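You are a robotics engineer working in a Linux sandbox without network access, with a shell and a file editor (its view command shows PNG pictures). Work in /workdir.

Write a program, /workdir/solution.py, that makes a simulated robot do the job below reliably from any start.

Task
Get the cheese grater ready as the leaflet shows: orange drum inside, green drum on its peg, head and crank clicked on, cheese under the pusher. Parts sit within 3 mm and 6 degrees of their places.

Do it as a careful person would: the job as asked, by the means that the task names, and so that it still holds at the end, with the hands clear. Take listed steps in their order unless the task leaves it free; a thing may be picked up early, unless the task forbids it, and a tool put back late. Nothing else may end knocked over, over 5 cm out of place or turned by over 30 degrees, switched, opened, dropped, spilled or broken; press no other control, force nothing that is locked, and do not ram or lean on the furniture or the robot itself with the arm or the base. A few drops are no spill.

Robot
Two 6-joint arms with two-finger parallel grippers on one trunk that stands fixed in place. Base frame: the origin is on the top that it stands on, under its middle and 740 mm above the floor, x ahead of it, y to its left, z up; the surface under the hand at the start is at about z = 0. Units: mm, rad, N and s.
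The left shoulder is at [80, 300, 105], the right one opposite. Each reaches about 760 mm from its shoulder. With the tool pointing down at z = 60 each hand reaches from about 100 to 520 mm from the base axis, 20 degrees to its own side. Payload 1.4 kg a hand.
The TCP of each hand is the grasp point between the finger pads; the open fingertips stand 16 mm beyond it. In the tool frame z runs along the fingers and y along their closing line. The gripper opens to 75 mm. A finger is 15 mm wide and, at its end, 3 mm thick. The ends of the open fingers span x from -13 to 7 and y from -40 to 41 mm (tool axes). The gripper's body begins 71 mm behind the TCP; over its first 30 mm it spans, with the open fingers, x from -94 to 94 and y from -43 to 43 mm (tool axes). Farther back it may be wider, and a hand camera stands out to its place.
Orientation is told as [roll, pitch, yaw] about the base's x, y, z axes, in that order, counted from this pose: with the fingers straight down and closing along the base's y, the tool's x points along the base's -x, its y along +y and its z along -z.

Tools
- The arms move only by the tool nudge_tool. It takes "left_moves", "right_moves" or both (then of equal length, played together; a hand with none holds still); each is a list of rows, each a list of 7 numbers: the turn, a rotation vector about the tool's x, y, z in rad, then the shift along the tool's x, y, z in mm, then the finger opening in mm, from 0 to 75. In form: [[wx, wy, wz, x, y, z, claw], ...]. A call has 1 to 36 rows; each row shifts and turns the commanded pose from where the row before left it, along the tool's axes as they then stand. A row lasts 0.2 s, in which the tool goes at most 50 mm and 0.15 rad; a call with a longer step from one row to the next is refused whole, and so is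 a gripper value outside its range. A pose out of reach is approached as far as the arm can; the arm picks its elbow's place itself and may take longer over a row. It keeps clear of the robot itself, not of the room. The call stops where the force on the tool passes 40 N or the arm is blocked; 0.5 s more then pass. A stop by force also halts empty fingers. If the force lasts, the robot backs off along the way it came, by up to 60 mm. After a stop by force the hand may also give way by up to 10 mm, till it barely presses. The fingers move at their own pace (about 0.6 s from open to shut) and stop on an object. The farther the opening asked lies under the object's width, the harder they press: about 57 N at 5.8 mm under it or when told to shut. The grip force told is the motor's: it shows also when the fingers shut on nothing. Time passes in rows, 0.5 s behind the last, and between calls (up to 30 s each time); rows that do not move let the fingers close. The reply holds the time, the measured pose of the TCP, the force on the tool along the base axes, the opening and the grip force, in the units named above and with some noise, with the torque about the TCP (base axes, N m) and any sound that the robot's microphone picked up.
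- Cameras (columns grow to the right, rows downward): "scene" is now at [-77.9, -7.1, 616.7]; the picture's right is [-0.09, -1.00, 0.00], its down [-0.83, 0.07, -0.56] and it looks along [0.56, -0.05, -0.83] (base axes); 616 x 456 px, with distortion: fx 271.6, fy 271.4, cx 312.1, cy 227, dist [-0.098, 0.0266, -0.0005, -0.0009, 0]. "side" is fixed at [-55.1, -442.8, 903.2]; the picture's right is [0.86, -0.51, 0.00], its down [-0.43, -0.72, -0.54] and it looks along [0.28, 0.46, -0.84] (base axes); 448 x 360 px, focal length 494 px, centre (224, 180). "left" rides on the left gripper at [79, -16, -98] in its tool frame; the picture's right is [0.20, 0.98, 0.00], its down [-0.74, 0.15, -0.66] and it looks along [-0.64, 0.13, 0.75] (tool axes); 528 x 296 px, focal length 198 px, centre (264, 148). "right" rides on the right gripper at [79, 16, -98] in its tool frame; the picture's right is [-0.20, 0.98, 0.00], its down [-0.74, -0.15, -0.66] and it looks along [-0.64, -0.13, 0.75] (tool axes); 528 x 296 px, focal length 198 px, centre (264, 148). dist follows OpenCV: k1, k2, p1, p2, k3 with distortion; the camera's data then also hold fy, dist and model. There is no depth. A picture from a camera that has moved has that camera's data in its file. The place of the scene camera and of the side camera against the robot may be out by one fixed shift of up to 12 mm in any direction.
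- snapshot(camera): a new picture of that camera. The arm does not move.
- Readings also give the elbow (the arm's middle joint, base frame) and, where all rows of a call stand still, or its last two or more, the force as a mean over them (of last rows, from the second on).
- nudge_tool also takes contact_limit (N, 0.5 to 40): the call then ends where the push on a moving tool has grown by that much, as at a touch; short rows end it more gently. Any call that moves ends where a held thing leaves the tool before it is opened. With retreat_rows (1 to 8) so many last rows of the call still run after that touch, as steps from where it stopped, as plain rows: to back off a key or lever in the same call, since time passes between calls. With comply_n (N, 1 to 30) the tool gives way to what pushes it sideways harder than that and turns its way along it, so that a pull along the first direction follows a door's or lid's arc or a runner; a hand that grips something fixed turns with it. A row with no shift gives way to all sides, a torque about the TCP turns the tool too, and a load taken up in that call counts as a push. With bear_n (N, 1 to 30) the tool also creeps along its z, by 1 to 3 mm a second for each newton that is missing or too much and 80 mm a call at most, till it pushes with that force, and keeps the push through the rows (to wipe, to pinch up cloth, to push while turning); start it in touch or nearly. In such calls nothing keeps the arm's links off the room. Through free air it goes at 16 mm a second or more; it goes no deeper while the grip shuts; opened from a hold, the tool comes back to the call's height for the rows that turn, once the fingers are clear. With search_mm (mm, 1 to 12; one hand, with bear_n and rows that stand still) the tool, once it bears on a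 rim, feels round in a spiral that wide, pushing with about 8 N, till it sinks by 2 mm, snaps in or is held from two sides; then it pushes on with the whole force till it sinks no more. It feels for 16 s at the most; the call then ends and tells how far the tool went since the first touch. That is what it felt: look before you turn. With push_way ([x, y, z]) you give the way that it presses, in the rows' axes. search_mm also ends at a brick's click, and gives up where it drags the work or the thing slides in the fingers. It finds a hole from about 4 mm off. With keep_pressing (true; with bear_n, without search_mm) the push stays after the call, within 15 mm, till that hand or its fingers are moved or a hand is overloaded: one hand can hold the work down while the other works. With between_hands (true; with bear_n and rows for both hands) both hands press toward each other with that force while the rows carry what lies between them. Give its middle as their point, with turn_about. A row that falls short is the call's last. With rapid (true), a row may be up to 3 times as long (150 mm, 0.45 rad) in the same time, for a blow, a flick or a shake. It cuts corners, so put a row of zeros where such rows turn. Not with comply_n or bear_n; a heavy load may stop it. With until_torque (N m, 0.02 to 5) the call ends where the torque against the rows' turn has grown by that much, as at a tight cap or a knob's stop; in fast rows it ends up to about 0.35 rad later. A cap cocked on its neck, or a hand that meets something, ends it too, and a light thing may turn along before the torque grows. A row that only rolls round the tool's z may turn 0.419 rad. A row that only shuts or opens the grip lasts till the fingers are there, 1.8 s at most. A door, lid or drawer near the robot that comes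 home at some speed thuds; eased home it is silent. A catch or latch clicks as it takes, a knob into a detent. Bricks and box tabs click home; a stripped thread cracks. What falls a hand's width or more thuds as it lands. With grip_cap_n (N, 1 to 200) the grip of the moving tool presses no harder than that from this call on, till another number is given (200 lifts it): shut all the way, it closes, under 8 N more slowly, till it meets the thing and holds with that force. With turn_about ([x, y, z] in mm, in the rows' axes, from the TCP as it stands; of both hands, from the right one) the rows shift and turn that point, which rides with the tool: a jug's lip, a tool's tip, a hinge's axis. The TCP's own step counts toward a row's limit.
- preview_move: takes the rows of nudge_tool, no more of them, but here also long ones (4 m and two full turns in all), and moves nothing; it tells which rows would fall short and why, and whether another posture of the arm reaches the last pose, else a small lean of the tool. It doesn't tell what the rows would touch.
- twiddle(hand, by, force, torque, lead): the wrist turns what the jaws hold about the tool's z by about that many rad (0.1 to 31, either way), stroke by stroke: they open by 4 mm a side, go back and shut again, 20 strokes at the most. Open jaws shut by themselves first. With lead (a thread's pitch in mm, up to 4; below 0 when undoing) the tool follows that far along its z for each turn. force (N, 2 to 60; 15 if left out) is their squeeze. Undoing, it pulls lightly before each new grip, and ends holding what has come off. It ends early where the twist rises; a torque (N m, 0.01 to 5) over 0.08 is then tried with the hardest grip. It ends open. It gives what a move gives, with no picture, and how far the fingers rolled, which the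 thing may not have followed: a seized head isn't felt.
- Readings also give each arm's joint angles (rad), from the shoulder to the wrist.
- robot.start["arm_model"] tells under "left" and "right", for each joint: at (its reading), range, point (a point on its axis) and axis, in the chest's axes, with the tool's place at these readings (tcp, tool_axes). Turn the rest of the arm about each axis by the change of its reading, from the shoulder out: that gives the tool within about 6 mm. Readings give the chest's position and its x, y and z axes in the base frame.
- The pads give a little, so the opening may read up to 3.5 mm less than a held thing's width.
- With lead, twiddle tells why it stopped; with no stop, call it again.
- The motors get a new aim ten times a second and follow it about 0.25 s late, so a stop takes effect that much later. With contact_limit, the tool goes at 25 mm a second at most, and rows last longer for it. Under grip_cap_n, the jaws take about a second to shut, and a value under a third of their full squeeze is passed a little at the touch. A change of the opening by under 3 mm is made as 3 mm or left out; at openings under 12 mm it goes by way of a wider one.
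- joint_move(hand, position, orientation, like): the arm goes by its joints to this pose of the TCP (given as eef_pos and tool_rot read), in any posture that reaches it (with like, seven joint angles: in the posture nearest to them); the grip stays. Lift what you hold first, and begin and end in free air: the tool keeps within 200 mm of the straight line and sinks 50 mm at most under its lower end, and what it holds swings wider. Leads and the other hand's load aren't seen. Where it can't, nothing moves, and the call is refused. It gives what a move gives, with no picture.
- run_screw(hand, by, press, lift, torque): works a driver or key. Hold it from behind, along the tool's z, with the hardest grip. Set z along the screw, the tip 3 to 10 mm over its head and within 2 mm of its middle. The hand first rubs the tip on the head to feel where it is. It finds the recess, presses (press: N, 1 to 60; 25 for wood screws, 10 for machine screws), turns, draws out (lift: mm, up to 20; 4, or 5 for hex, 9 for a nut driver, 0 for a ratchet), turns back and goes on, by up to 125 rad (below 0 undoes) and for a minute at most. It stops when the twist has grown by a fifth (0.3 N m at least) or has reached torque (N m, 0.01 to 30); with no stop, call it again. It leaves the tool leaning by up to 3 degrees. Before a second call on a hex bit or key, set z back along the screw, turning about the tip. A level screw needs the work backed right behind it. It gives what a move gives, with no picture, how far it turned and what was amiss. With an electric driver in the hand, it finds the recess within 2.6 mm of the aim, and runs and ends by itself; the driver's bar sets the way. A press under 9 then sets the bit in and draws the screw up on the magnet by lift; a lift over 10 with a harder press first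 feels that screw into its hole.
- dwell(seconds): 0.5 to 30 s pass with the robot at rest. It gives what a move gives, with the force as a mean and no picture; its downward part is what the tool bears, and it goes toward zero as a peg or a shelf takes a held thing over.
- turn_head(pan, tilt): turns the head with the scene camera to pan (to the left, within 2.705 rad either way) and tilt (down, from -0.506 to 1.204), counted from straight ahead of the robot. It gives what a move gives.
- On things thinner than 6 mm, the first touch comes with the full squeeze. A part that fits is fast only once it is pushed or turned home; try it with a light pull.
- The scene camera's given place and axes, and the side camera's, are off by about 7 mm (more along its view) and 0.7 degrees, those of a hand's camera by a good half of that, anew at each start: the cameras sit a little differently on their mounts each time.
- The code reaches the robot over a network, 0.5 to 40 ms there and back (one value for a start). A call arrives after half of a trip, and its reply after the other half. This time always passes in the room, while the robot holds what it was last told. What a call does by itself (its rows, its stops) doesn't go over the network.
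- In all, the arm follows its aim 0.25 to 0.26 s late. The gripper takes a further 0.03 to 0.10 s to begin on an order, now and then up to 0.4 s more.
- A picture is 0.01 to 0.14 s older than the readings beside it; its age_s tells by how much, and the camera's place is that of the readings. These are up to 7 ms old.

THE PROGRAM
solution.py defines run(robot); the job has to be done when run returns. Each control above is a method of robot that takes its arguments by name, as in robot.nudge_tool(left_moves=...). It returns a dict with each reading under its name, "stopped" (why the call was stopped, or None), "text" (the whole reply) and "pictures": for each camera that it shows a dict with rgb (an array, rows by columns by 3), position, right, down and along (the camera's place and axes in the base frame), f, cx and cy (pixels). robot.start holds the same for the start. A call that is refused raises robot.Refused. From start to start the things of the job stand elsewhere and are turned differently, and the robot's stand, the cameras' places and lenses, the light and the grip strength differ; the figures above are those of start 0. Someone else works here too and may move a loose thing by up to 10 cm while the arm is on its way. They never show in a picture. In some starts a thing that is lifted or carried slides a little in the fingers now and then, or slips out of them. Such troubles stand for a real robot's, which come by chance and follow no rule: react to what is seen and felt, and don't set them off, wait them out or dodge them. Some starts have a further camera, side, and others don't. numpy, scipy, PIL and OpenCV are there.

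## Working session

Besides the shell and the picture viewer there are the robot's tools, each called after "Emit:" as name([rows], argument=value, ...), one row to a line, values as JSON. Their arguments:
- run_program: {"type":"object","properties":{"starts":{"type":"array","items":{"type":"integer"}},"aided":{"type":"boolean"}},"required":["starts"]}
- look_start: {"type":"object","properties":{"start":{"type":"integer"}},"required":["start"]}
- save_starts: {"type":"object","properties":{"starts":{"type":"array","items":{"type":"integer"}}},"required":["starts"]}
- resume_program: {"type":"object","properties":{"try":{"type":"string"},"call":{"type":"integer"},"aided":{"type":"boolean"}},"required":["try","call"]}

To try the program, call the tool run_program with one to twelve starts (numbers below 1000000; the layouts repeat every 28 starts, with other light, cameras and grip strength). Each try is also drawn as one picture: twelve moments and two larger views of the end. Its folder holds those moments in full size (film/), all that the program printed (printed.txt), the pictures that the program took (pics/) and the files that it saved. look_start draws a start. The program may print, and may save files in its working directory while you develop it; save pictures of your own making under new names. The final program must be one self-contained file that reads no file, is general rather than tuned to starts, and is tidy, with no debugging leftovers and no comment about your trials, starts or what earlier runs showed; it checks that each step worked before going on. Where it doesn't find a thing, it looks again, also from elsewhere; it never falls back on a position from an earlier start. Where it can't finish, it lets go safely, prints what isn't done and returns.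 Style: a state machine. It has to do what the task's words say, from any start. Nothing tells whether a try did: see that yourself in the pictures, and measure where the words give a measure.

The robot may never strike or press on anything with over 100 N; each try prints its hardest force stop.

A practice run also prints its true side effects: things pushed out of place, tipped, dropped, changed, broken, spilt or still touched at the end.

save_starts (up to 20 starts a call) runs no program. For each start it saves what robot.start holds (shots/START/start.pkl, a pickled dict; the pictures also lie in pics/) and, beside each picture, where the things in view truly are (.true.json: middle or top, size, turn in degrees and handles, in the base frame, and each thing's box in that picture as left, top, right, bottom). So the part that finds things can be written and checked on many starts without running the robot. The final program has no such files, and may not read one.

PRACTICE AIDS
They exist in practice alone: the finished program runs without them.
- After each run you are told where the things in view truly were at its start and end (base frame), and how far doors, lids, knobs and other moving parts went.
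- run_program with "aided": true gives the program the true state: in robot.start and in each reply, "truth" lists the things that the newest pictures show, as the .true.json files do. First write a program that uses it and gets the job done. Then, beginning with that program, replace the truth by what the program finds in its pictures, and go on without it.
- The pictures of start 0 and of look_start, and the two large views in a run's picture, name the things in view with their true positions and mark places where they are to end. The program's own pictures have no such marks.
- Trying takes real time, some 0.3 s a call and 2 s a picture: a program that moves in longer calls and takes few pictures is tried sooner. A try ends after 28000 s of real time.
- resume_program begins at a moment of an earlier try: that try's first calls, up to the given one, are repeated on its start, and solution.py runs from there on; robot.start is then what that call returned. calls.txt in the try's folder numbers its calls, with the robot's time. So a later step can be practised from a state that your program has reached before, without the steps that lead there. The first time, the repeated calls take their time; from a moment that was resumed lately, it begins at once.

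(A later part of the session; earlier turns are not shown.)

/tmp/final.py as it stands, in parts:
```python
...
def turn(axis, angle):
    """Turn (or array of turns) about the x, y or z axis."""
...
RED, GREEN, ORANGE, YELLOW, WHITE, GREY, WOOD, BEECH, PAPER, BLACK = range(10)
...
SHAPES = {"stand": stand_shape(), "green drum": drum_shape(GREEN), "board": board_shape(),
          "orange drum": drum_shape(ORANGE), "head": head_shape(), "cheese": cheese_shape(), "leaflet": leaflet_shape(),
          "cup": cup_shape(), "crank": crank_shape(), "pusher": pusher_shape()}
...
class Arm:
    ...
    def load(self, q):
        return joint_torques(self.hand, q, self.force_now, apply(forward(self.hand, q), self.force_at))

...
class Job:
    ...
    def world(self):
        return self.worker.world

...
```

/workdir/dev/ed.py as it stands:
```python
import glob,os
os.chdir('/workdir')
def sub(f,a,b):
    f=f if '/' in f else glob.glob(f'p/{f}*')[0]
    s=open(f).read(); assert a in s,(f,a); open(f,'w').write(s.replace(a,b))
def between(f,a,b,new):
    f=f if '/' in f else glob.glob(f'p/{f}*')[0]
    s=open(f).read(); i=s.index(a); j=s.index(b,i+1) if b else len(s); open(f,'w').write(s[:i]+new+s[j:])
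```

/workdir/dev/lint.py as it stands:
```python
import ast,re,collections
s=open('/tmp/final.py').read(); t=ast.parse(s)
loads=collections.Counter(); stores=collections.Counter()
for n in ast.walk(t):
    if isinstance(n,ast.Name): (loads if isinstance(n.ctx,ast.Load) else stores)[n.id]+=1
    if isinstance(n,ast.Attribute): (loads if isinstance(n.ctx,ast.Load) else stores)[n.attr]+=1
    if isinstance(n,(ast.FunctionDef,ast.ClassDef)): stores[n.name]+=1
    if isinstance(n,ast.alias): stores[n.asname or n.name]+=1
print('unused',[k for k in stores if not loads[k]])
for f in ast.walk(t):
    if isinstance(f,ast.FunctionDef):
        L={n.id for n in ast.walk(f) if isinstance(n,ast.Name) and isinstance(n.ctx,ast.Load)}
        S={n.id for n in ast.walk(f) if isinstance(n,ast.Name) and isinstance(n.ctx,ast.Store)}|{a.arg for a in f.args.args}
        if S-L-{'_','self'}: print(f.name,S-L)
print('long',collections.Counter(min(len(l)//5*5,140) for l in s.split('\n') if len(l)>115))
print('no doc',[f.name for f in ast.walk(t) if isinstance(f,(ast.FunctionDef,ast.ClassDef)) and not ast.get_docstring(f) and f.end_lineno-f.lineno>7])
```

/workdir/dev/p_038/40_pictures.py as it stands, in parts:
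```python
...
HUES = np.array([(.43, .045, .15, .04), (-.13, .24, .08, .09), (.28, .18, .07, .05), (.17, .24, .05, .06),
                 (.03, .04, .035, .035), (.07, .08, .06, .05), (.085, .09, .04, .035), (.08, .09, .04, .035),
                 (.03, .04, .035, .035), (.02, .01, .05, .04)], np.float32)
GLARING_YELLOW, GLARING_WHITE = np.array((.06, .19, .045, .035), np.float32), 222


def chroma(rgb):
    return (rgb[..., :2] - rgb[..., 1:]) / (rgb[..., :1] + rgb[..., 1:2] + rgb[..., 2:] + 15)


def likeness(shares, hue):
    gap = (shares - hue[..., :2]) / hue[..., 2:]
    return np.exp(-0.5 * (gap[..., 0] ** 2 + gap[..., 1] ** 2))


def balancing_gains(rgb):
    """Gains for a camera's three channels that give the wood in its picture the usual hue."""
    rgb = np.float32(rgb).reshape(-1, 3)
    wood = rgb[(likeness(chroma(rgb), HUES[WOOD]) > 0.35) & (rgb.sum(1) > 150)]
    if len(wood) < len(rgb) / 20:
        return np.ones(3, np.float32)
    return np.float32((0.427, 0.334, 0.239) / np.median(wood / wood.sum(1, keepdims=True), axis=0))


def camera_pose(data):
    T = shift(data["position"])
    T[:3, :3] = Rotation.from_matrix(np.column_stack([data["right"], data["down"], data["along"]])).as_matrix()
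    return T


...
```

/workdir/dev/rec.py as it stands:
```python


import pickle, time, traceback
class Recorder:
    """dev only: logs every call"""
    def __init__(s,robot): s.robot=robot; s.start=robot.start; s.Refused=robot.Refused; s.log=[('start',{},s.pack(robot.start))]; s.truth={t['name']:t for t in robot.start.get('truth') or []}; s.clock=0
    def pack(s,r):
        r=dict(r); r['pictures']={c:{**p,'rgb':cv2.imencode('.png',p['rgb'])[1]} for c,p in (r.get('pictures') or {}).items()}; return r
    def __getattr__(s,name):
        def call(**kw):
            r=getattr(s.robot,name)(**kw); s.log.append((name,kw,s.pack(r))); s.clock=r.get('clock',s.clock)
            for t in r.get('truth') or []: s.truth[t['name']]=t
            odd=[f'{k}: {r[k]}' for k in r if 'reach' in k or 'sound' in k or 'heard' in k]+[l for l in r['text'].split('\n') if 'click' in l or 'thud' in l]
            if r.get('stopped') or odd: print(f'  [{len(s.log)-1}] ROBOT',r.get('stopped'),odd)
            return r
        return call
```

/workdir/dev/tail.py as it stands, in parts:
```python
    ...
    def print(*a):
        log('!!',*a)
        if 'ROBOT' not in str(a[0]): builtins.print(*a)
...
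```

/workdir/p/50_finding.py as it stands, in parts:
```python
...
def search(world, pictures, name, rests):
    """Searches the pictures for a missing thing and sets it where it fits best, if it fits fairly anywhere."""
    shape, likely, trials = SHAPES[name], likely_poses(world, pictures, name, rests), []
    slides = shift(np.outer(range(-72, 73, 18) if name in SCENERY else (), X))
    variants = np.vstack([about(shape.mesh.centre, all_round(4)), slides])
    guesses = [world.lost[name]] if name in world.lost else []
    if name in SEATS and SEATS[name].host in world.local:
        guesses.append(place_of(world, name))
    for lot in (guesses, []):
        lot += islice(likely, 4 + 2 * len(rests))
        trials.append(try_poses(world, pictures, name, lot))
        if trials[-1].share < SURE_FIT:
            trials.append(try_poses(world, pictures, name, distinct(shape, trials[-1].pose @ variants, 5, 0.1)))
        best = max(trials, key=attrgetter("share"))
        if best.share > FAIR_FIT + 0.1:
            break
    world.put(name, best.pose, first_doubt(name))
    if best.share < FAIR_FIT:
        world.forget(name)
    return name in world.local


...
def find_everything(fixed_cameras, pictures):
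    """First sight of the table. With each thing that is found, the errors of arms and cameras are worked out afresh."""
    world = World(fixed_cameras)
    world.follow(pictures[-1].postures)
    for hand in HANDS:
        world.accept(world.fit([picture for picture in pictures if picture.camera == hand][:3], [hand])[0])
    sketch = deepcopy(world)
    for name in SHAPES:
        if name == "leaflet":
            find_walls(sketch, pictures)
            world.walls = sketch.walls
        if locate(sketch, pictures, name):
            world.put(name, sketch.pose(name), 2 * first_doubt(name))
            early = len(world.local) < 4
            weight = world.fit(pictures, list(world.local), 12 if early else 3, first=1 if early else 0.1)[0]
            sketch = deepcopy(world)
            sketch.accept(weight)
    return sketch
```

View /workdir/dev/v.png

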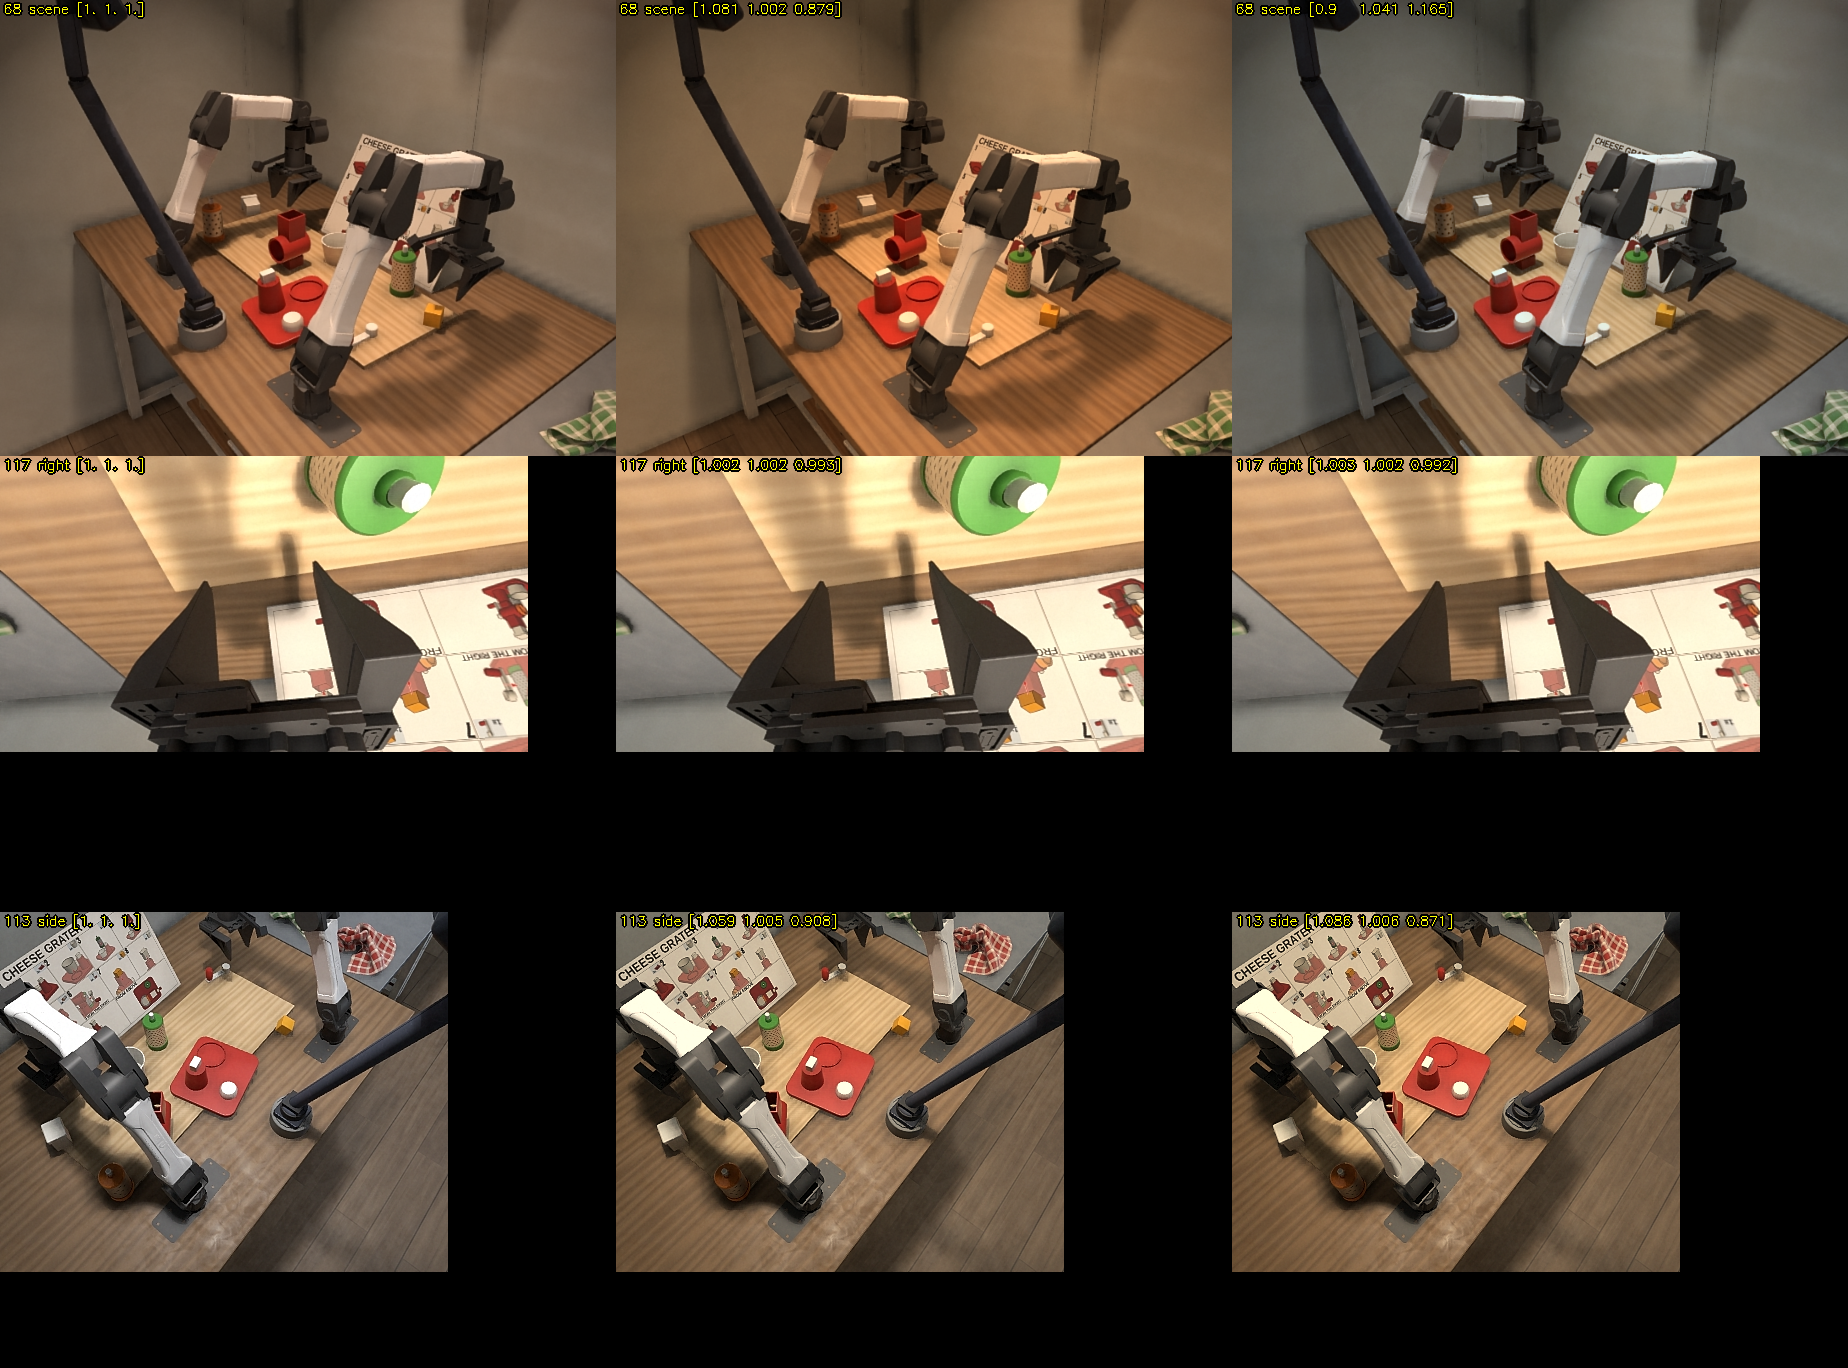

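```bash
cd /workdir/dev; cat > e.py <<'E'
from ed import *
between('40','def balancing_gains(rgb):','def camera_pose(data):','''def balancing_gains(rgb):
    """Gains for a camera's three channels: roughly from the greys in its picture, and then finely from the wood."""
    rgb = np.float32(rgb[rgb.sum(-1) > 90])
    shares = rgb / rgb.sum(1, keepdims=True)
    gains = GREY_SHARES / np.median(shares[shares[:, 0] <= np.percentile(shares[:, 0], 25)], axis=0)
    wood = (likeness(chroma(rgb * gains), HUES[WOOD]) > 0.35) & (rgb.sum(1) > 150)
    return WOOD_SHARES / np.median(shares[wood], axis=0) if wood.mean() > 0.05 else gains


''')
sub('40','''np.float32), 222
''','''np.float32), 222
GREY_SHARES, WOOD_SHARES = np.array([(.35, .337, .313), (.427, .334, .239)], np.float32)
''')
E
python3 e.py; sed -n 1,34p ../p/40_pictures.py; cat > wb2.py <<'E'
from rlib import *
out=pickle.load(open('starts_rgb.pkl','rb'))
def old(rgb):
    rgb = np.float32(rgb).reshape(-1, 3)
    wood = rgb[(likeness(chroma(rgb), HUES[WOOD]) > 0.35) & (rgb.sum(1) > 150)]
    if len(wood) < len(rgb) / 20: return np.ones(3, np.float32)
    return np.float32((0.427, 0.334, 0.239) / np.median(wood / wood.sum(1, keepdims=True), axis=0))
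D=[];M=[]
for s,L in out.items():
    for c,x in L[0].items():
        rgb=cv2.imdecode(x,1); g=old(rgb); g2=balancing_gains(rgb); D.append(abs(g2/g-1).max()); M.append((rgb.sum(-1)>90).mean())
        if D[-1]>.02: print(s,c,g,g2)
print(np.percentile(D,[50,90,99])*100,g2.dtype,min(M))
d=pickle.load(open('/workdir/shots/0/start.pkl','rb'))['pictures']['left']['rgb']; print(type(d),d.dtype,d.shape)
E
OMP_NUM_THREADS=1 python3 wb2.py; OMP_NUM_THREADS=1 python3 nf.py 38 147 cup,pusher | tail -22;  OMP_NUM_THREADS=1 python3 nf.py 38 140 leaflet | tail -40; OMP_NUM_THREADS=1 python3 nf.py 38 143 "green drum" | head -24
```

```text
# ---------------------------------------------------------------- pictures

# For each colour: the mean and the spread of its red-green and green-blue shares.
HUES = np.array([(.43, .045, .15, .04), (-.13, .24, .08, .09), (.28, .18, .07, .05), (.17, .24, .05, .06),
                 (.03, .04, .035, .035), (.07, .08, .06, .05), (.085, .09, .04, .035), (.08, .09, .04, .035),
                 (.03, .04, .035, .035), (.02, .01, .05, .04)], np.float32)
GLARING_YELLOW, GLARING_WHITE = np.array((.06, .19, .045, .035), np.float32), 222
GREY_SHARES, WOOD_SHARES = np.array([(.35, .337, .313), (.427, .334, .239)], np.float32)


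def chroma(rgb):
    return (rgb[..., :2] - rgb[..., 1:]) / (rgb[..., :1] + rgb[..., 1:2] + rgb[..., 2:] + 15)


def likeness(shares, hue):
    gap = (shares - hue[..., :2]) / hue[..., 2:]
    return np.exp(-0.5 * (gap[..., 0] ** 2 + gap[..., 1] ** 2))


def balancing_gains(rgb):
    """Gains for a camera's three channels: roughly from the greys in its picture, and then finely from the wood."""
    rgb = np.float32(rgb[rgb.sum(-1) > 90])
    shares = rgb / rgb.sum(1, keepdims=True)
    gains = GREY_SHARES / np.median(shares[shares[:, 0] <= np.percentile(shares[:, 0], 25)], axis=0)
    wood = (likeness(chroma(rgb * gains), HUES[WOOD]) > 0.35) & (rgb.sum(1) > 150)
    return WOOD_SHARES / np.median(shares[wood], axis=0) if wood.mean() > 0.05 else gains


def camera_pose(data):
    T = shift(data["position"])
    T[:3, :3] = Rotation.from_matrix(np.column_stack([data["right"], data["down"], data["along"]])).as_matrix()
    return T


20 left [0.98 0.98 1.07] [0.93 1.   1.16]
11 side [0.98 1.02 1.02] [0.97 1.02 1.04]
18 side [1.1  0.98 0.88] [1.12 0.98 0.86]
23 side [0.97 1.01 1.05] [0.96 1.01 1.07]
34 scene [1.02 1.01 0.95] [1.06 1.01 0.9 ]
57 scene [0.98 1.01 1.03] [1.01 1.   0.98]
68 scene [1.08 1.   0.88] [0.9  1.04 1.16]
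107 side [1.1  0.98 0.89] [1.13 0.98 0.86]
113 side [1.06 1.01 0.91] [1.08 1.01 0.88]
132 scene [0.96 1.02 1.06] [0.97 1.01 1.04]
147 right [1. 1. 1.] [1.17 0.97 0.82]
[0.07 0.43 3.14] float32 0.6871416871416871
<class 'numpy.ndarray'> uint8 (296, 528, 3)
 lot cup true [372.0, -53.0, 41.0] -13.0 0
    [ 102. -172.   56.] 3 1.0 -> 0.09 [ 102. -172.   58.] 3
    [366. -50.  59.] 0 -1.0 -> 0.38 [366. -51.  54.] 0
    [372. -50.  41.] 0 1.0 -> 0.83 [369. -52.  41.] -3
 lot pusher true [246.0, 46.0, 44.0] 3.0 0
    [150. 121. 165.] 74 1.0 -> 0.14 [149. 117. 166.] 69
    [240.  46.  44.] 0 1.0 -> 0.73 [241.  47.  45.] 3
    [240.  46.  44.] 90 1.0 -> 0.52 [241.  47.  47.] 92
    [234.  46.  54.] 0 0.1 -> 0.28 [233.  45.  57.] -157
    [246.  46.  54.] 180 0.1 -> 0.32 [248.  44.  51.] -179
    [240.  40.  44.] 150 1.0 -> 0.41 [241.  44.  46.] 165
    [240.  46.  44.] 30 1.0 -> 0.68 [241.  47.  45.] 7
    [240.  52.  54.] -75 0.1 -> 0.28 [238.  52.  47.] -87
    [240.  46.  44.] 120 1.0 -> 0.45 [240.  46.  46.] 107
    [234.  46.  54.] 30 0.1 -> 0.2 [235.  48.  52.] 37
    [246.  46.  54.] -150 0.1 -> 0.22 [245.  45.  52.] -146
    [240.  52.  54.] -30 0.1 -> 0.19 [239.  50.  51.] -38
    [240.  46.  44.] 60 1.0 -> 0.4 [240.  47.  44.] 74
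 lot pusher true [246.0, 46.0, 44.0] 3.0 0
    [241.  47.  45.] 3 1.0 -> 0.73 [241.  47.  45.] 3
    [241.  47.  45.] 93 1.0 -> 0.52 [241.  48.  48.] 93
38 147 missing set()
    [ 594. -116.  136.] -90 1.0 -> 0.32 [ 595. -116.  136.] -88
    [ 624. -146.  136.] 90 1.0 -> 0.21 [ 624. -150.  136.] 90
    [594. -50. 136.] -90 1.0 -> 0.34 [593. -46. 136.] -88
    [ 630. -224.  136.] 100 1.0 -> 0.21 [ 629. -222.  136.] 100
    [ 564. -158.  136.] -70 1.0 -> 0.18 [ 564. -157.  136.] -71
    [ 606. -170.  136.] 80 1.0 -> 0.18 [ 606. -170.  136.] 80
 lot leaflet true [613.0, -153.0, 133.0] -88.0 0
    [593. -46. 136.] -88 1.0 -> 0.36 [593. -45. 136.] -88
    [593. -46. 136.] 2 1.0 -> 0.14 [595. -45. 136.] 2
    [593. -46. 136.] 92 1.0 -> 0.2 [594. -47. 136.] 91
    [593. -46. 136.] -178 1.0 -> 0.14 [595. -46. 136.] -178
    [591.  25. 136.] -88 1.0 -> 0.25 [590.  24. 136.] -88
    [591.   8. 136.] -88 1.0 -> 0.28 [591.   2. 136.] -88
    [592. -10. 136.] -88 1.0 -> 0.26 [592.  -8. 136.] -88
    [593. -28. 136.] -88 1.0 -> 0.29 [592. -27. 136.] -88
    [594. -64. 136.] -88 1.0 -> 0.28 [594. -66. 136.] -88
    [594. -82. 136.] -88 1.0 -> 0.32 [594. -82. 136.] -88
    [ 595. -100.  136.] -88 1.0 -> 0.33 [ 595. -103.  136.] -88
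    [ 595. -118.  136.] -88 1.0 -> 0.32 [ 595. -120.  136.] -88
 lot leaflet true [613.0, -153.0, 133.0] -88.0 0
    [618. -98. 136.] -65 1.0 -> 0.15 [617. -99. 136.] -66
    [660. -68. 136.] 35 1.0 -> 0.18 [660. -68. 136.] 35
    [ 624. -230.  136.] 70 1.0 -> 0.21 [ 624. -232.  136.] 70
    [ 642. -170.  136.] 60 1.0 -> 0.22 [ 642. -169.  136.] 60
    [648. -86. 136.] -50 1.0 -> 0.14 [649. -84. 136.] -50
    [612. -74. 136.] -105 1.0 -> 0.14 [612. -75. 136.] -105
 lot leaflet true [613.0, -153.0, 133.0] -88.0 0
    [ 642. -169.  136.] 60 1.0 -> 0.21 [ 642. -169.  136.] 61
    [ 642. -169.  136.] 150 1.0 -> 0.18 [ 645. -170.  136.] 150
    [ 642. -169.  136.] -120 1.0 -> 0.11 [ 641. -170.  136.] -119
    [ 642. -169.  136.] -30 1.0 -> 0.15 [ 643. -170.  136.] -30
    [ 606. -232.  136.] 60 1.0 -> 0.2 [ 608. -233.  136.] 60
    [ 615. -216.  136.] 60 1.0 -> 0.21 [ 614. -217.  136.] 60
    [ 624. -200.  136.] 60 1.0 -> 0.21 [ 623. -200.  136.] 61
    [ 633. -185.  136.] 60 1.0 -> 0.21 [ 633. -185.  136.] 61
    [ 651. -153.  136.] 60 1.0 -> 0.24 [ 650. -156.  136.] 61
    [ 660. -138.  136.] 60 1.0 -> 0.21 [ 659. -139.  136.] 61
    [ 669. -122.  136.] 60 1.0 -> 0.23 [ 668. -121.  136.] 61
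    [ 677. -106.  136.] 60 1.0 -> 0.2 [ 678. -109.  136.] 60
38 140 missing {'leaflet'}
 lot green drum true [353.0, -297.0, 73.0] 94.0 0
    [237. -54.  97.] 14 1.0 -> 0.08 [235. -56.  97.] 15
    [ 354. -290.   90.] 0 1.0 -> 0.45 [ 356. -294.   85.] 0
    [ 366. -308.   72.] 0 1.0 -> 0.47 [ 364. -302.   80.] 0
    [ 492. -362.   28.] 150 -0.0 -> 0.12 [ 493. -363.   29.] 155
    [ 462. -314.   40.] 120 -0.0 -> 0.09 [ 461. -311.   43.] 118
    [ 510. -188.   58.] 180 -0.0 -> 0.16 [ 513. -188.   57.] -177
    [ 528. -278.   58.] 30 -0.0 -> 0.14 [ 530. -278.   61.] 32
    [ 450. -302.   58.] 90 -0.0 -> 0.11 [ 449. -303.   60.] 91
    [ 486. -200.   28.] 150 -0.0 -> 0.12 [ 485. -199.   26.] 158
 lot green drum true [353.0, -297.0, 73.0] 94.0 0
    [ 364. -302.   80.] 0 1.0 -> 0.47 [ 362. -300.   82.] 3
 lot green drum true [353.0, -297.0, 73.0] 94.0 0
    [ 564. -206.   58.] 120 -0.0 -> 0.13 [ 563. -207.   56.] 119
    [ 582. -224.   40.] 105 -0.0 -> 0.15 [ 582. -227.   41.] 106
    [ 528. -188.   40.] 165 -0.0 -> 0.14 [ 529. -189.   43.] 167
    [ 498. -194.   58.] 150 -0.0 -> 0.12 [ 499. -193.   57.] 150
    [ 516. -320.   58.] 105 -0.0 -> 0.1 [ 513. -317.   58.] 107
    [ 516. -272.   58.] 0 -0.0 -> 0.18 [ 517. -274.   62.] 0
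    [ 516. -248.   28.] -15 -0.0 -> 0.14 [ 515. -249.   24.] -16
    [ 510. -338.   28.] 180 -0.0 -> 0.12 [ 508. -336.   24.] -178
 lot green drum true [353.0, -297.0, 73.0] 94.0 0
    [ 517. -274.   62.] 0 -0.0 -> 0.18 [ 517. -276.   65.] 0
 lot green drum true [353.0, -297.0, 73.0] 94.0 0
```

```bash
cd /workdir/dev; cat > e.py <<'E'
from ed import *
sub('50','range(-72, 73, 18)','range(-126, 127, 18)')
sub('50','''    """First sight of the table. With each thing that is found, the errors of arms and cameras are worked out afresh."""
''','''    """First sight of the table. With each thing that is found, the errors of arms and cameras are worked out afresh,
    so what is missed early gets a second turn."""
''')
sub('50','''    for name in SHAPES:
        if name == "leaflet":
''','''    for name in (name for name in 2 * list(SHAPES) if name not in world.local):
        if name == "leaflet":
''')
E
python3 e.py; (OMP_NUM_THREADS=1 python3 nf.py 38 140 leaflet | tail -8) & (OMP_NUM_THREADS=1 python3 nf.py 38 143 "green drum" | tail -6); wait; sed -n 74,86p ../runs/038_start147/trace.txt | cut -c1-200; grep -h '^!! [a-z]' ../runs/0{31,32,33,37,38}_start*/trace.txt | cut -c1-70 | sed -E 's/row [0-9]+/row N/' | sort | uniq -c | sort -rn
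```

```text
    [594. -64. 136.] -88 1.0 -> 0.28 [594. -66. 136.] -88
    [594. -82. 136.] -88 1.0 -> 0.32 [594. -82. 136.] -88
    [ 595. -100.  136.] -88 1.0 -> 0.33 [ 595. -103.  136.] -88
    [ 595. -118.  136.] -88 1.0 -> 0.32 [ 595. -120.  136.] -88
    [ 596. -136.  136.] -88 1.0 -> 0.76 [ 595. -149.  136.] -87
    [ 597. -154.  136.] -88 1.0 -> 0.76 [ 595. -153.  136.] -88
    [ 597. -172.  136.] -88 1.0 -> 0.73 [ 596. -157.  136.] -88
38 140 missing set()
 lot green drum true [353.0, -297.0, 73.0] 94.0 0
    [ 368. -299.   79.] -17 0.8 -> 0.26 [ 363. -301.   80.] -16
 lot green drum true [353.0, -297.0, 73.0] 94.0 0
    [243. -44.  90.] 13 1.0 -> 0.08 [243. -46.  91.] 14
    [ 360. -290.   72.] 0 1.0 -> 0.8 [ 362. -291.   73.] 2
38 143 missing set()
TAKE [172] t=462 cpu=178 stand right seated=False cost 1.7 w51 at(40.1 -35.3 78.0) z(0.0 0.0 -1.0)->(0.0 0.0 -1.0) (151.1 -135.2 10.5)->(278.0 -26.0 12.0)
  [174] stand 0.81/374 err(-3.1 -0.2 1.5) dyaw -0.0 tilt 2.2/2
  [176] stand 0.84/457 err(-3.0 -0.2 1.6) dyaw -0.0 tilt 2.2/2
  [178] stand 0.81/453 err(-3.1 -0.2 1.6) dyaw -0.0 tilt 2.2/2
  [179] claw right 0 -> 51.1 force 50.8
  [181] stand 0.82/478 err(-3.7 -0.4 1.9) dyaw 0.1 tilt 17.2/18
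SET_ASIDE [181] t=479 cpu=180
  [183] stand 0.75/487 err(-3.9 0.0 1.5) dyaw -0.2 tilt 7.5/8
!! set_aside: a pose is out of the right arm's reach
RECOVER [183] t=482 cpu=181
  [187] claw right 55 -> 55.1 force 0.1
  [188] claw right 75 -> 75.0 force 0.2
SURVEY [189] t=493 cpu=181
     11 !! fit: the head does not go home
     10 !! choose: no way to grip and place the cup
      7 !! take: stopped in row N (right hand): the held thing left the tool; 
      7 !! set_aside: stopped in row N (right hand): the held thing left the 
      6 !! take: the crank is not where it was
      5 !! take: the cup is not where it was
      5 !! take: stopped in row N (left hand): the held thing left the tool; t
      4 !! survey: not found: green drum
      4 !! survey: not found: crank
      3 !! fit: stopped in row N (right hand): the held thing left the tool; t
      3 !! fit: stopped in row N (right hand): the held thing left the tool; 
      3 !! finish: the left arm fell short
      2 !! take: the pusher is not where it was
      2 !! survey: the left arm fell short
      2 !! survey: not found: pusher
      2 !! set_aside: the left arm fell short
      2 !! set_aside: stopped in row N (right hand): the held thing left the t
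      2 !! set_aside: stopped in row N (left hand): the held thing left the to
      2 !! set_aside: stopped in row N (left hand): the held thing left the t
      2 !! set_aside: a pose is out of the right arm's reach
      1 !! take: the head is not where it was
      1 !! take: the fingers missed the head
      1 !! survey: not found: leaflet
      1 !! survey: not found: cup, pusher
      1 !! release: the crank is not where it was
      1 !! recover: the left arm fell short
      1 !! recover: stopped in row N (right hand): the held thing left the too
      1 !! recover: a pose is out of the right arm's reach
      1 !! fit: the left arm fell short
      1 !! fit: the fingers do not get round the orange drum
      1 !! fit: the crank is not where it was
      1 !! fit: the crank does not go home
      1 !! fit: stopped in row N (left hand): the held thing left the tool; th
      1 !! fit: stopped in row N (left hand): the held thing left the tool; t
      1 !! fit: a pose is out of the right arm's reach
      1 !! fit: a pose is out of the left arm's reach
```

```bash
cd /workdir; cat dev/build.sh; bash dev/build.sh final; cat p/*.py > /tmp/final.py; python3 dev/lint.py; awk 'length>120' solution.py; grep -nE "truth|pickle|open\(|import " solution.py; python3 -c "import solution; print(solution.run)"; rm -rf dev/p_039; cp -r p dev/p_039; cp solution.py dev/final_039.py
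```

```text
#!/bin/bash
# build.sh [final]
cd /workdir; cat p/*.py > solution.py
[ "$1" = final ] || cat dev/rec.py dev/tail.py >> solution.py
python3 -m py_compile solution.py && wc -l solution.py
2316 solution.py
unused ['_']
long Counter({115: 61, 120: 10})
no doc ['__init__', '__init__', '__init__', '__init__', 'run']
8:import math
9:from collections import namedtuple
10:from contextlib import suppress
11:from copy import copy, deepcopy
12:from functools import lru_cache
13:from itertools import islice
14:from operator import attrgetter
16:import cv2
17:import numpy as np
18:from scipy import ndimage
19:from scipy.sparse.csgraph import dijkstra
20:from scipy.spatial.transform import Rotation
<function run at 0x7f2645721f80>
```

Emit:
run_program(starts=[149,150,151,152,153,154,155,156,157,158,159,160], aided=false)

```text
start 149: the program ran to its end; ended at 764 s after 455 calls; force stops 0; side effects: none; picture: runs/039_start149/film.png
truly, at the start (base frame, mm): grater stand middle [204.0, -89.0, 64.0], turned -4.0 degrees; catch cup middle [401.0, 147.0, 41.0], turned -90.0 degrees; coarse drum middle [324.0, 402.0, 28.0], turned 171.0 degrees; fine drum middle [373.0, -205.0, 73.0], turned -26.0 degrees; cheddar cube middle [413.0, -322.0, 30.0], turned 63.0 degrees; food pusher middle [145.0, 270.0, 21.0], turned -153.0 degrees; grater head middle [271.0, 154.0, 83.0], turned -90.0 degrees; grater crank middle [257.0, -363.0, 35.0], turned -118.0 degrees; short beech board middle [331.0, -43.0, 6.0], turned -90.0 degrees; cheese grater leaflet middle [589.0, 21.0, 133.0], turned -92.0 degrees
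truly, at the end (base frame, mm): grater stand middle [316.0, -30.0, 66.0], turned -103.0 degrees; catch cup middle [293.0, 24.0, 59.0], turned -156.0 degrees; coarse drum middle [275.0, -56.0, 155.0], turned -13.0 degrees; fine drum middle [359.0, -76.0, 91.0], turned -11.0 degrees; cheddar cube middle [275.0, -61.0, 200.0], turned 167.0 degrees; food pusher middle [276.0, -62.0, 250.0], turned 76.0 degrees; grater head middle [276.0, -54.0, 168.0], turned -104.0 degrees; grater crank middle [258.0, -123.0, 124.0], turned 173.0 degrees; short beech board middle [331.0, -43.0, 6.0], turned -90.0 degrees
take: the cheese is not where it was
The grater is ready.

start 150: the program ran to its end; ended at 849 s after 498 calls; force stops 0; side effects: none; picture: runs/039_start150/film.png
truly, at the start (base frame, mm): grater stand middle [230.0, -100.0, 66.0], turned -121.0 degrees; catch cup middle [379.0, 119.0, 41.0], turned -88.0 degrees; coarse drum middle [221.0, 212.0, 73.0], turned -171.0 degrees; fine drum middle [423.0, -249.0, 73.0], turned 41.0 degrees; cheddar cube middle [462.0, -346.0, 30.0], turned 171.0 degrees; food pusher middle [436.0, 241.0, 44.0], turned -64.0 degrees; grater head middle [181.0, 117.0, 83.0], turned 92.0 degrees; grater crank middle [183.0, -302.0, 35.0], turned 11.0 degrees; short beech board middle [315.0, -74.0, 6.0], turned -88.0 degrees; cheese grater leaflet middle [598.0, -55.0, 133.0], turned -91.0 degrees
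truly, at the end (base frame, mm): grater stand middle [319.0, -52.0, 66.0], turned -103.0 degrees; catch cup middle [295.0, 3.0, 59.0], turned -116.0 degrees; coarse drum middle [277.0, -77.0, 155.0], turned -12.0 degrees; fine drum middle [362.0, -98.0, 91.0], turned 70.0 degrees; cheddar cube middle [276.0, -86.0, 200.0], turned -103.0 degrees; food pusher middle [277.0, -85.0, 250.0], turned -102.0 degrees; grater head middle [277.0, -77.0, 168.0], turned -102.0 degrees; grater crank middle [263.0, -145.0, 123.0], turned 12.0 degrees; short beech board middle [316.0, -74.0, 6.0], turned -88.0 degrees
set_aside: stopped in row 4 (right hand): the held thing left the tool; the commanded pose is now the measured one
The grater is ready.

start 151: the program ran to its end; ended at 1026 s after 555 calls; force stops 0; side effects: none; picture: runs/039_start151/film.png
truly, at the start (base frame, mm): grater stand middle [310.0, -123.0, 66.0], turned 89.0 degrees; catch cup middle [405.0, 65.0, 41.0], turned -90.0 degrees; coarse drum middle [240.0, 204.0, 73.0], turned 173.0 degrees; fine drum middle [354.0, -281.0, 73.0], turned -146.0 degrees; cheddar cube middle [315.0, -369.0, 30.0], turned 116.0 degrees; food pusher middle [392.0, 208.0, 44.0], turned 170.0 degrees; grater head middle [253.0, 51.0, 83.0], turned -123.0 degrees; grater crank middle [310.0, -473.0, 35.0], turned 30.0 degrees; short beech board middle [335.0, -125.0, 6.0], turned -90.0 degrees; cheese grater leaflet middle [611.0, -77.0, 133.0], turned -88.0 degrees
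truly, at the end (base frame, mm): grater stand middle [323.0, -24.0, 66.0], turned -103.0 degrees; catch cup middle [300.0, 32.0, 59.0], turned -120.0 degrees; coarse drum middle [281.0, -49.0, 155.0], turned -13.0 degrees; fine drum middle [367.0, -69.0, 91.0], turned -114.0 degrees; cheddar cube middle [279.0, -55.0, 200.0], turned 168.0 degrees; food pusher middle [279.0, -54.0, 250.0], turned 77.0 degrees; grater head middle [282.0, -48.0, 168.0], turned -103.0 degrees; grater crank middle [266.0, -116.0, 124.0], turned -160.0 degrees; short beech board middle [335.0, -125.0, 6.0], turned -90.0 degrees
take: stopped in row 7 (right hand): the held thing left the tool; the commanded pose is now the measured one
set_aside: stopped in row 13 (right hand): the held thing left the tool; the commanded pose is now the measured one
The grater is ready.

start 152: the program ran to its end; ended at 874 s after 511 calls; force stops 0; side effects: none; picture: runs/039_start152/film.png
truly, at the start (base frame, mm): grater stand middle [191.0, -60.0, 63.0], turned 173.0 degrees; catch cup middle [418.0, 66.0, 41.0], turned -24.0 degrees; coarse drum middle [222.0, 372.0, 73.0], turned 162.0 degrees; fine drum middle [442.0, -139.0, 73.0], turned -10.0 degrees; cheddar cube middle [406.0, -269.0, 30.0], turned -151.0 degrees; food pusher middle [410.0, 485.0, 21.0], turned 163.0 degrees; grater head middle [302.0, 115.0, 83.0], turned 5.0 degrees; grater crank middle [243.0, -220.0, 35.0], turned -178.0 degrees; short beech board middle [335.0, 75.0, 6.0], turned -90.0 degrees; cheese grater leaflet middle [595.0, 34.0, 133.0], turned -89.0 degrees; green napkin middle [424.0, -660.0, 17.0], its own corners [[508.0, -719.0, 3.0], [439.0, -671.0, 1.0], [324.0,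 -587.0, 1.0], [425.0, -709.0, 40.0]], 19% lying open; red napkin middle [179.0, -669.0, 19.0], its own corners [[229.0, -734.0, 1.0], [243.0, -616.0, 2.0], [156.0, -545.0, 1.0], [120.0, -793.0, 1.0]], 32% lying open
truly, at the end (base frame, mm): grater stand middle [316.0, -27.0, 66.0], turned -103.0 degrees; catch cup middle [293.0, 28.0, 59.0], turned -52.0 degrees; coarse drum middle [274.0, -52.0, 155.0], turned 169.0 degrees; fine drum middle [361.0, -72.0, 91.0], turned 5.0 degrees; cheddar cube middle [272.0, -56.0, 200.0], turned -102.0 degrees; food pusher middle [274.0, -58.0, 250.0], turned 77.0 degrees; grater head middle [274.0, -51.0, 168.0], turned -103.0 degrees; grater crank middle [259.0, -119.0, 124.0], turned 147.0 degrees; short beech board middle [335.0, 75.0, 6.0], turned -90.0 degrees; red napkin middle [179.0, -669.0, 19.0], its own corners [[229.0, -734.0, 1.0], [243.0, -616.0, 2.0], [156.0, -545.0, 1.0], [120.0, -793.0, 1.0]], 32% lying open
set_aside: a pose is out of the left arm's reach
The grater is ready.

start 153: the program ran to its end; ended at 723 s after 439 calls; force stops 0; side effects: none; picture: runs/039_start153/film.png
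truly, at the start (base frame, mm): grater stand middle [296.0, -148.0, 66.0], turned -89.0 degrees; catch cup middle [354.0, 61.0, 41.0], turned 103.0 degrees; coarse drum middle [275.0, 172.0, 73.0], turned 126.0 degrees; fine drum middle [361.0, -344.0, 73.0], turned -93.0 degrees; cheddar cube middle [366.0, -467.0, 30.0], turned 99.0 degrees; food pusher middle [416.0, 279.0, 21.0], turned -3.0 degrees; grater head middle [187.0, 6.0, 83.0], turned -12.0 degrees; grater crank middle [247.0, -345.0, 35.0], turned -125.0 degrees; short beech board middle [316.0, -147.0, 6.0], turned -89.0 degrees; cheese grater leaflet middle [601.0, -185.0, 133.0], turned -85.0 degrees
truly, at the end (base frame, mm): grater stand middle [302.0, -27.0, 66.0], turned -103.0 degrees; catch cup middle [279.0, 28.0, 59.0], turned 106.0 degrees; coarse drum middle [261.0, -53.0, 155.0], turned 167.0 degrees; fine drum middle [347.0, -74.0, 91.0], turned -48.0 degrees; cheddar cube middle [259.0, -59.0, 200.0], turned 167.0 degrees; food pusher middle [258.0, -59.0, 250.0], turned -103.0 degrees; grater head middle [261.0, -52.0, 168.0], turned -103.0 degrees; grater crank middle [243.0, -120.0, 124.0], turned 165.0 degrees; short beech board middle [316.0, -147.0, 6.0], turned -89.0 degrees; cheese grater leaflet middle [601.0, -185.0, 133.0], turned -85.0 degrees
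The grater is ready.

start 154: the program ran to its end; ended at 735 s after 409 calls; force stops 0; side effects: none; picture: runs/039_start154/film.png
truly, at the start (base frame, mm): grater stand middle [302.0, 14.0, 66.0], turned -3.0 degrees; catch cup middle [405.0, 165.0, 41.0], turned -90.0 degrees; coarse drum middle [560.0, 329.0, 28.0], turned -78.0 degrees; fine drum middle [443.0, -192.0, 73.0], turned 115.0 degrees; cheddar cube middle [225.0, -279.0, 30.0], turned 126.0 degrees; food pusher middle [288.0, 301.0, 44.0], turned 47.0 degrees; grater head middle [275.0, 172.0, 83.0], turned -90.0 degrees; grater crank middle [274.0, -186.0, 35.0], turned -115.0 degrees; short beech board middle [335.0, -25.0, 6.0], turned -90.0 degrees; cheese grater leaflet middle [619.0, -20.0, 133.0], turned -91.0 degrees
truly, at the end (base frame, mm): grater stand middle [322.0, -23.0, 66.0], turned -102.0 degrees; catch cup middle [297.0, 31.0, 59.0], turned -155.0 degrees; coarse drum middle [281.0, -49.0, 155.0], turned 168.0 degrees; fine drum middle [368.0, -68.0, 91.0], turned 130.0 degrees; cheddar cube middle [279.0, -57.0, 200.0], turned -5.0 degrees; food pusher middle [278.0, -55.0, 250.0], turned -102.0 degrees; grater head middle [281.0, -48.0, 168.0], turned -102.0 degrees; grater crank middle [268.0, -117.0, 123.0], turned -5.0 degrees; short beech board middle [335.0, -25.0, 6.0], turned -90.0 degrees
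The grater is ready.

start 155: the program ran to its end; ended at 836 s after 488 calls; force stops 0; side effects: none; picture: runs/039_start155/film.png
truly, at the start (base frame, mm): grater stand middle [197.0, 2.0, 63.0], turned -5.0 degrees; catch cup middle [375.0, 184.0, 41.0], turned -97.0 degrees; coarse drum middle [325.0, 300.0, 73.0], turned 155.0 degrees; fine drum middle [441.0, -74.0, 73.0], turned 24.0 degrees; cheddar cube middle [206.0, -170.0, 30.0], turned 160.0 degrees; food pusher middle [427.0, 268.0, 44.0], turned -177.0 degrees; grater head middle [213.0, 218.0, 83.0], turned -167.0 degrees; grater crank middle [424.0, -364.0, 35.0], turned 56.0 degrees; short beech board middle [340.0, -21.0, 6.0], turned -91.0 degrees; cheese grater leaflet middle [613.0, -65.0, 133.0], turned -88.0 degrees
truly, at the end (base frame, mm): grater stand middle [331.0, -3.0, 66.0], turned -103.0 degrees; catch cup middle [307.0, 51.0, 59.0], turned -147.0 degrees; coarse drum middle [289.0, -29.0, 155.0], turned 169.0 degrees; fine drum middle [375.0, -50.0, 91.0], turned 35.0 degrees; food pusher middle [286.0, -34.0, 250.0], turned 78.0 degrees; grater head middle [289.0, -28.0, 168.0], turned -102.0 degrees; grater crank middle [273.0, -96.0, 124.0], turned 163.0 degrees; short beech board middle [340.0, -21.0, 6.0], turned -91.0 degrees
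take: stopped in row 7 (right hand): the held thing left the tool; the commanded pose is now the measured one
The grater is ready.

start 156: the program ran to its end; ended at 681 s after 429 calls; force stops 0; side effects: none; picture: runs/039_start156/film.png
truly, at the start (base frame, mm): grater stand middle [295.0, -159.0, 66.0], turned 96.0 degrees; catch cup middle [399.0, 32.0, 41.0], turned -100.0 degrees; coarse drum middle [205.0, 308.0, 28.0], turned -159.0 degrees; fine drum middle [451.0, -231.0, 73.0], turned 104.0 degrees; cheddar cube middle [387.0, -399.0, 30.0], turned -125.0 degrees; food pusher middle [343.0, 276.0, 21.0], turned 161.0 degrees; grater head middle [270.0, 127.0, 83.0], turned -15.0 degrees; grater crank middle [192.0, -383.0, 34.0], turned -178.0 degrees; short beech board middle [331.0, -137.0, 6.0], turned -88.0 degrees; cheese grater leaflet middle [610.0, -122.0, 133.0], turned -87.0 degrees
truly, at the end (base frame, mm): grater stand middle [335.0, -52.0, 66.0], turned -103.0 degrees; catch cup middle [311.0, 2.0, 59.0], turned -146.0 degrees; coarse drum middle [294.0, -77.0, 155.0], turned -13.0 degrees; fine drum middle [379.0, -97.0, 91.0], turned 134.0 degrees; cheddar cube middle [294.0, -84.0, 200.0], turned -36.0 degrees; food pusher middle [293.0, -85.0, 250.0], turned 77.0 degrees; grater head middle [294.0, -77.0, 168.0], turned -103.0 degrees; grater crank middle [278.0, -144.0, 124.0], turned 155.0 degrees; short beech board middle [331.0, -137.0, 6.0], turned -88.0 degrees
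The grater is ready.

start 157: the program ran to its end; ended at 689 s after 434 calls; force stops 0; side effects: none; picture: runs/039_start157/film.png
truly, at the start (base frame, mm): grater stand middle [315.0, -25.0, 66.0], turned -90.0 degrees; catch cup middle [399.0, 151.0, 41.0], turned -45.0 degrees; coarse drum middle [228.0, 295.0, 73.0], turned 103.0 degrees; fine drum middle [396.0, -187.0, 73.0], turned 6.0 degrees; cheddar cube middle [434.0, -300.0, 30.0], turned 165.0 degrees; food pusher middle [139.0, 144.0, 24.0], turned 42.0 degrees; grater head middle [275.0, 172.0, 83.0], turned -90.0 degrees; grater crank middle [252.0, -297.0, 35.0], turned 12.0 degrees; cheese grater leaflet middle [612.0, 99.0, 133.0], turned -89.0 degrees; short beech board middle [335.0, -25.0, 6.0], turned -90.0 degrees
truly, at the end (base frame, mm): grater stand middle [316.0, -25.0, 66.0], turned -90.0 degrees; catch cup middle [280.0, 23.0, 59.0], turned -111.0 degrees; coarse drum middle [281.0, -59.0, 155.0], turned -1.0 degrees; fine drum middle [370.0, -60.0, 91.0], turned 35.0 degrees; cheddar cube middle [280.0, -64.0, 200.0], turned -91.0 degrees; food pusher middle [279.0, -66.0, 250.0], turned 89.0 degrees; grater head middle [281.0, -58.0, 168.0], turned -91.0 degrees; grater crank middle [278.0, -128.0, 124.0], turned 174.0 degrees; short beech board middle [335.0, -25.0, 6.0], turned -90.0 degrees
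The grater is ready.

start 158: the program ran to its end; ended at 719 s after 448 calls; force stops 0; side effects: none; picture: runs/039_start158/film.png
truly, at the start (base frame, mm): grater stand middle [277.0, -169.0, 66.0], turned -90.0 degrees; catch cup middle [352.0, 21.0, 41.0], turned 148.0 degrees; coarse drum middle [295.0, 202.0, 73.0], turned -37.0 degrees; fine drum middle [449.0, -280.0, 73.0], turned 85.0 degrees; cheddar cube middle [326.0, -322.0, 30.0], turned 147.0 degrees; food pusher middle [446.0, 140.0, 44.0], turned 60.0 degrees; grater head middle [203.0, 61.0, 83.0], turned 57.0 degrees; grater crank middle [251.0, -359.0, 35.0], turned 50.0 degrees; short beech board middle [335.0, -125.0, 6.0], turned -90.0 degrees; cheese grater leaflet middle [598.0, -95.0, 133.0], turned -91.0 degrees
truly, at the end (base frame, mm): grater stand middle [344.0, -49.0, 66.0], turned -103.0 degrees; catch cup middle [322.0, 6.0, 59.0], turned 134.0 degrees; coarse drum middle [303.0, -74.0, 155.0], turned -12.0 degrees; fine drum middle [388.0, -94.0, 91.0], turned 115.0 degrees; cheddar cube middle [301.0, -78.0, 200.0], turned -12.0 degrees; food pusher middle [300.0, -80.0, 250.0], turned 78.0 degrees; grater head middle [303.0, -73.0, 168.0], turned -102.0 degrees; grater crank middle [288.0, -142.0, 124.0], turned -3.0 degrees; short beech board middle [335.0, -125.0, 6.0], turned -90.0 degrees
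The grater is ready.

start 159: the program ran to its end; ended at 759 s after 461 calls; force stops 0; side effects: none; picture: runs/039_start159/film.png
truly, at the start (base frame, mm): grater stand middle [310.0, -205.0, 66.0], turned -104.0 degrees; catch cup middle [405.0, 15.0, 41.0], turned -90.0 degrees; coarse drum middle [299.0, 164.0, 73.0], turned 100.0 degrees; fine drum middle [369.0, -395.0, 73.0], turned -62.0 degrees; cheddar cube middle [214.0, -421.0, 30.0], turned 42.0 degrees; food pusher middle [396.0, 141.0, 44.0], turned -130.0 degrees; grater head middle [211.0, 302.0, 43.0], turned -7.0 degrees; grater crank middle [469.0, -443.0, 35.0], turned 118.0 degrees; short beech board middle [335.0, -175.0, 6.0], turned -90.0 degrees; red napkin middle [179.0, -919.0, 19.0], its own corners [[229.0, -984.0, 1.0], [243.0, -866.0, 2.0], [156.0, -795.0, 1.0], [120.0, -1043.0, 1.0]], 32% lying open
truly, at the end (base frame, mm): grater stand middle [319.0, -26.0, 66.0], turned -103.0 degrees; catch cup middle [296.0, 29.0, 59.0], turned -119.0 degrees; coarse drum middle [278.0, -51.0, 155.0], turned -13.0 degrees; fine drum middle [364.0, -72.0, 91.0], turned -17.0 degrees; cheddar cube middle [278.0, -57.0, 200.0], turned 168.0 degrees; food pusher middle [279.0, -56.0, 250.0], turned -104.0 degrees; grater head middle [278.0, -50.0, 168.0], turned -104.0 degrees; grater crank middle [261.0, -118.0, 124.0], turned 170.0 degrees; short beech board middle [335.0, -175.0, 6.0], turned -90.0 degrees
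The grater is ready.

start 160: the program ran to its end; ended at 760 s after 458 calls; force stops 0; side effects: none; picture: runs/039_start160/film.png
truly, at the start (base frame, mm): grater stand middle [217.0, -74.0, 64.0], turned -99.0 degrees; catch cup middle [398.0, 181.0, 41.0], turned 78.0 degrees; coarse drum middle [369.0, 339.0, 73.0], turned -149.0 degrees; fine drum middle [407.0, -177.0, 73.0], turned 161.0 degrees; cheddar cube middle [176.0, -233.0, 25.0], turned -44.0 degrees; food pusher middle [446.0, 322.0, 44.0], turned 98.0 degrees; grater head middle [102.0, 128.0, 34.0], turned 87.0 degrees; grater crank middle [262.0, -365.0, 35.0], turned 50.0 degrees; short beech board middle [330.0, -18.0, 6.0], turned -89.0 degrees; cheese grater leaflet middle [616.0, -29.0, 133.0], turned -92.0 degrees
truly, at the end (base frame, mm): grater stand middle [324.0, -5.0, 66.0], turned -103.0 degrees; catch cup middle [300.0, 50.0, 59.0], turned 43.0 degrees; coarse drum middle [282.0, -30.0, 155.0], turned 166.0 degrees; fine drum middle [367.0, -51.0, 91.0], turned 174.0 degrees; cheddar cube middle [281.0, -35.0, 200.0], turned 162.0 degrees; food pusher middle [280.0, -34.0, 250.0], turned 76.0 degrees; grater head middle [283.0, -29.0, 168.0], turned -104.0 degrees; grater crank middle [264.0, -97.0, 124.0], turned 172.0 degrees; short beech board middle [331.0, -18.0, 6.0], turned -89.0 degrees
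The grater is ready.
```

```bash
cd /workdir; ls runs/039_start155 runs/039_start155/pics | head -20; cat > dev/endpics.py <<'E'
import sys,glob,cv2,numpy as np
ims=[]
for d in sorted(glob.glob(f'/workdir/runs/{int(sys.argv[1]):03d}_start*')):
    im=cv2.imread(sorted(glob.glob(d+'/film/*'))[-1]); h,w=im.shape[:2]
    im=cv2.resize(im[int(h*.08):int(h*.88),int(w*.25):int(w*.75)],(400,400),interpolation=cv2.INTER_CUBIC)
    cv2.putText(im,d.split('start')[1],(5,20),0,.7,(0,255,255),2); ims.append(im)
ims+=[ims[0]*0]*(-len(ims)%4)
cv2.imwrite('/workdir/dev/v.png',np.vstack([np.hstack(ims[i:i+4]) for i in range(0,len(ims),4)]))
E
python3 dev/endpics.py 39
```

```text
runs/039_start155:
calls.txt
film
film.png
pics
printed.txt
solution.py

runs/039_start155/pics:
000_left.json
000_left.png
000_right.json
000_right.png
000_scene.json
000_scene.png
000_side.json
000_side.png
007_left.json
007_left.png
010_left.json
```

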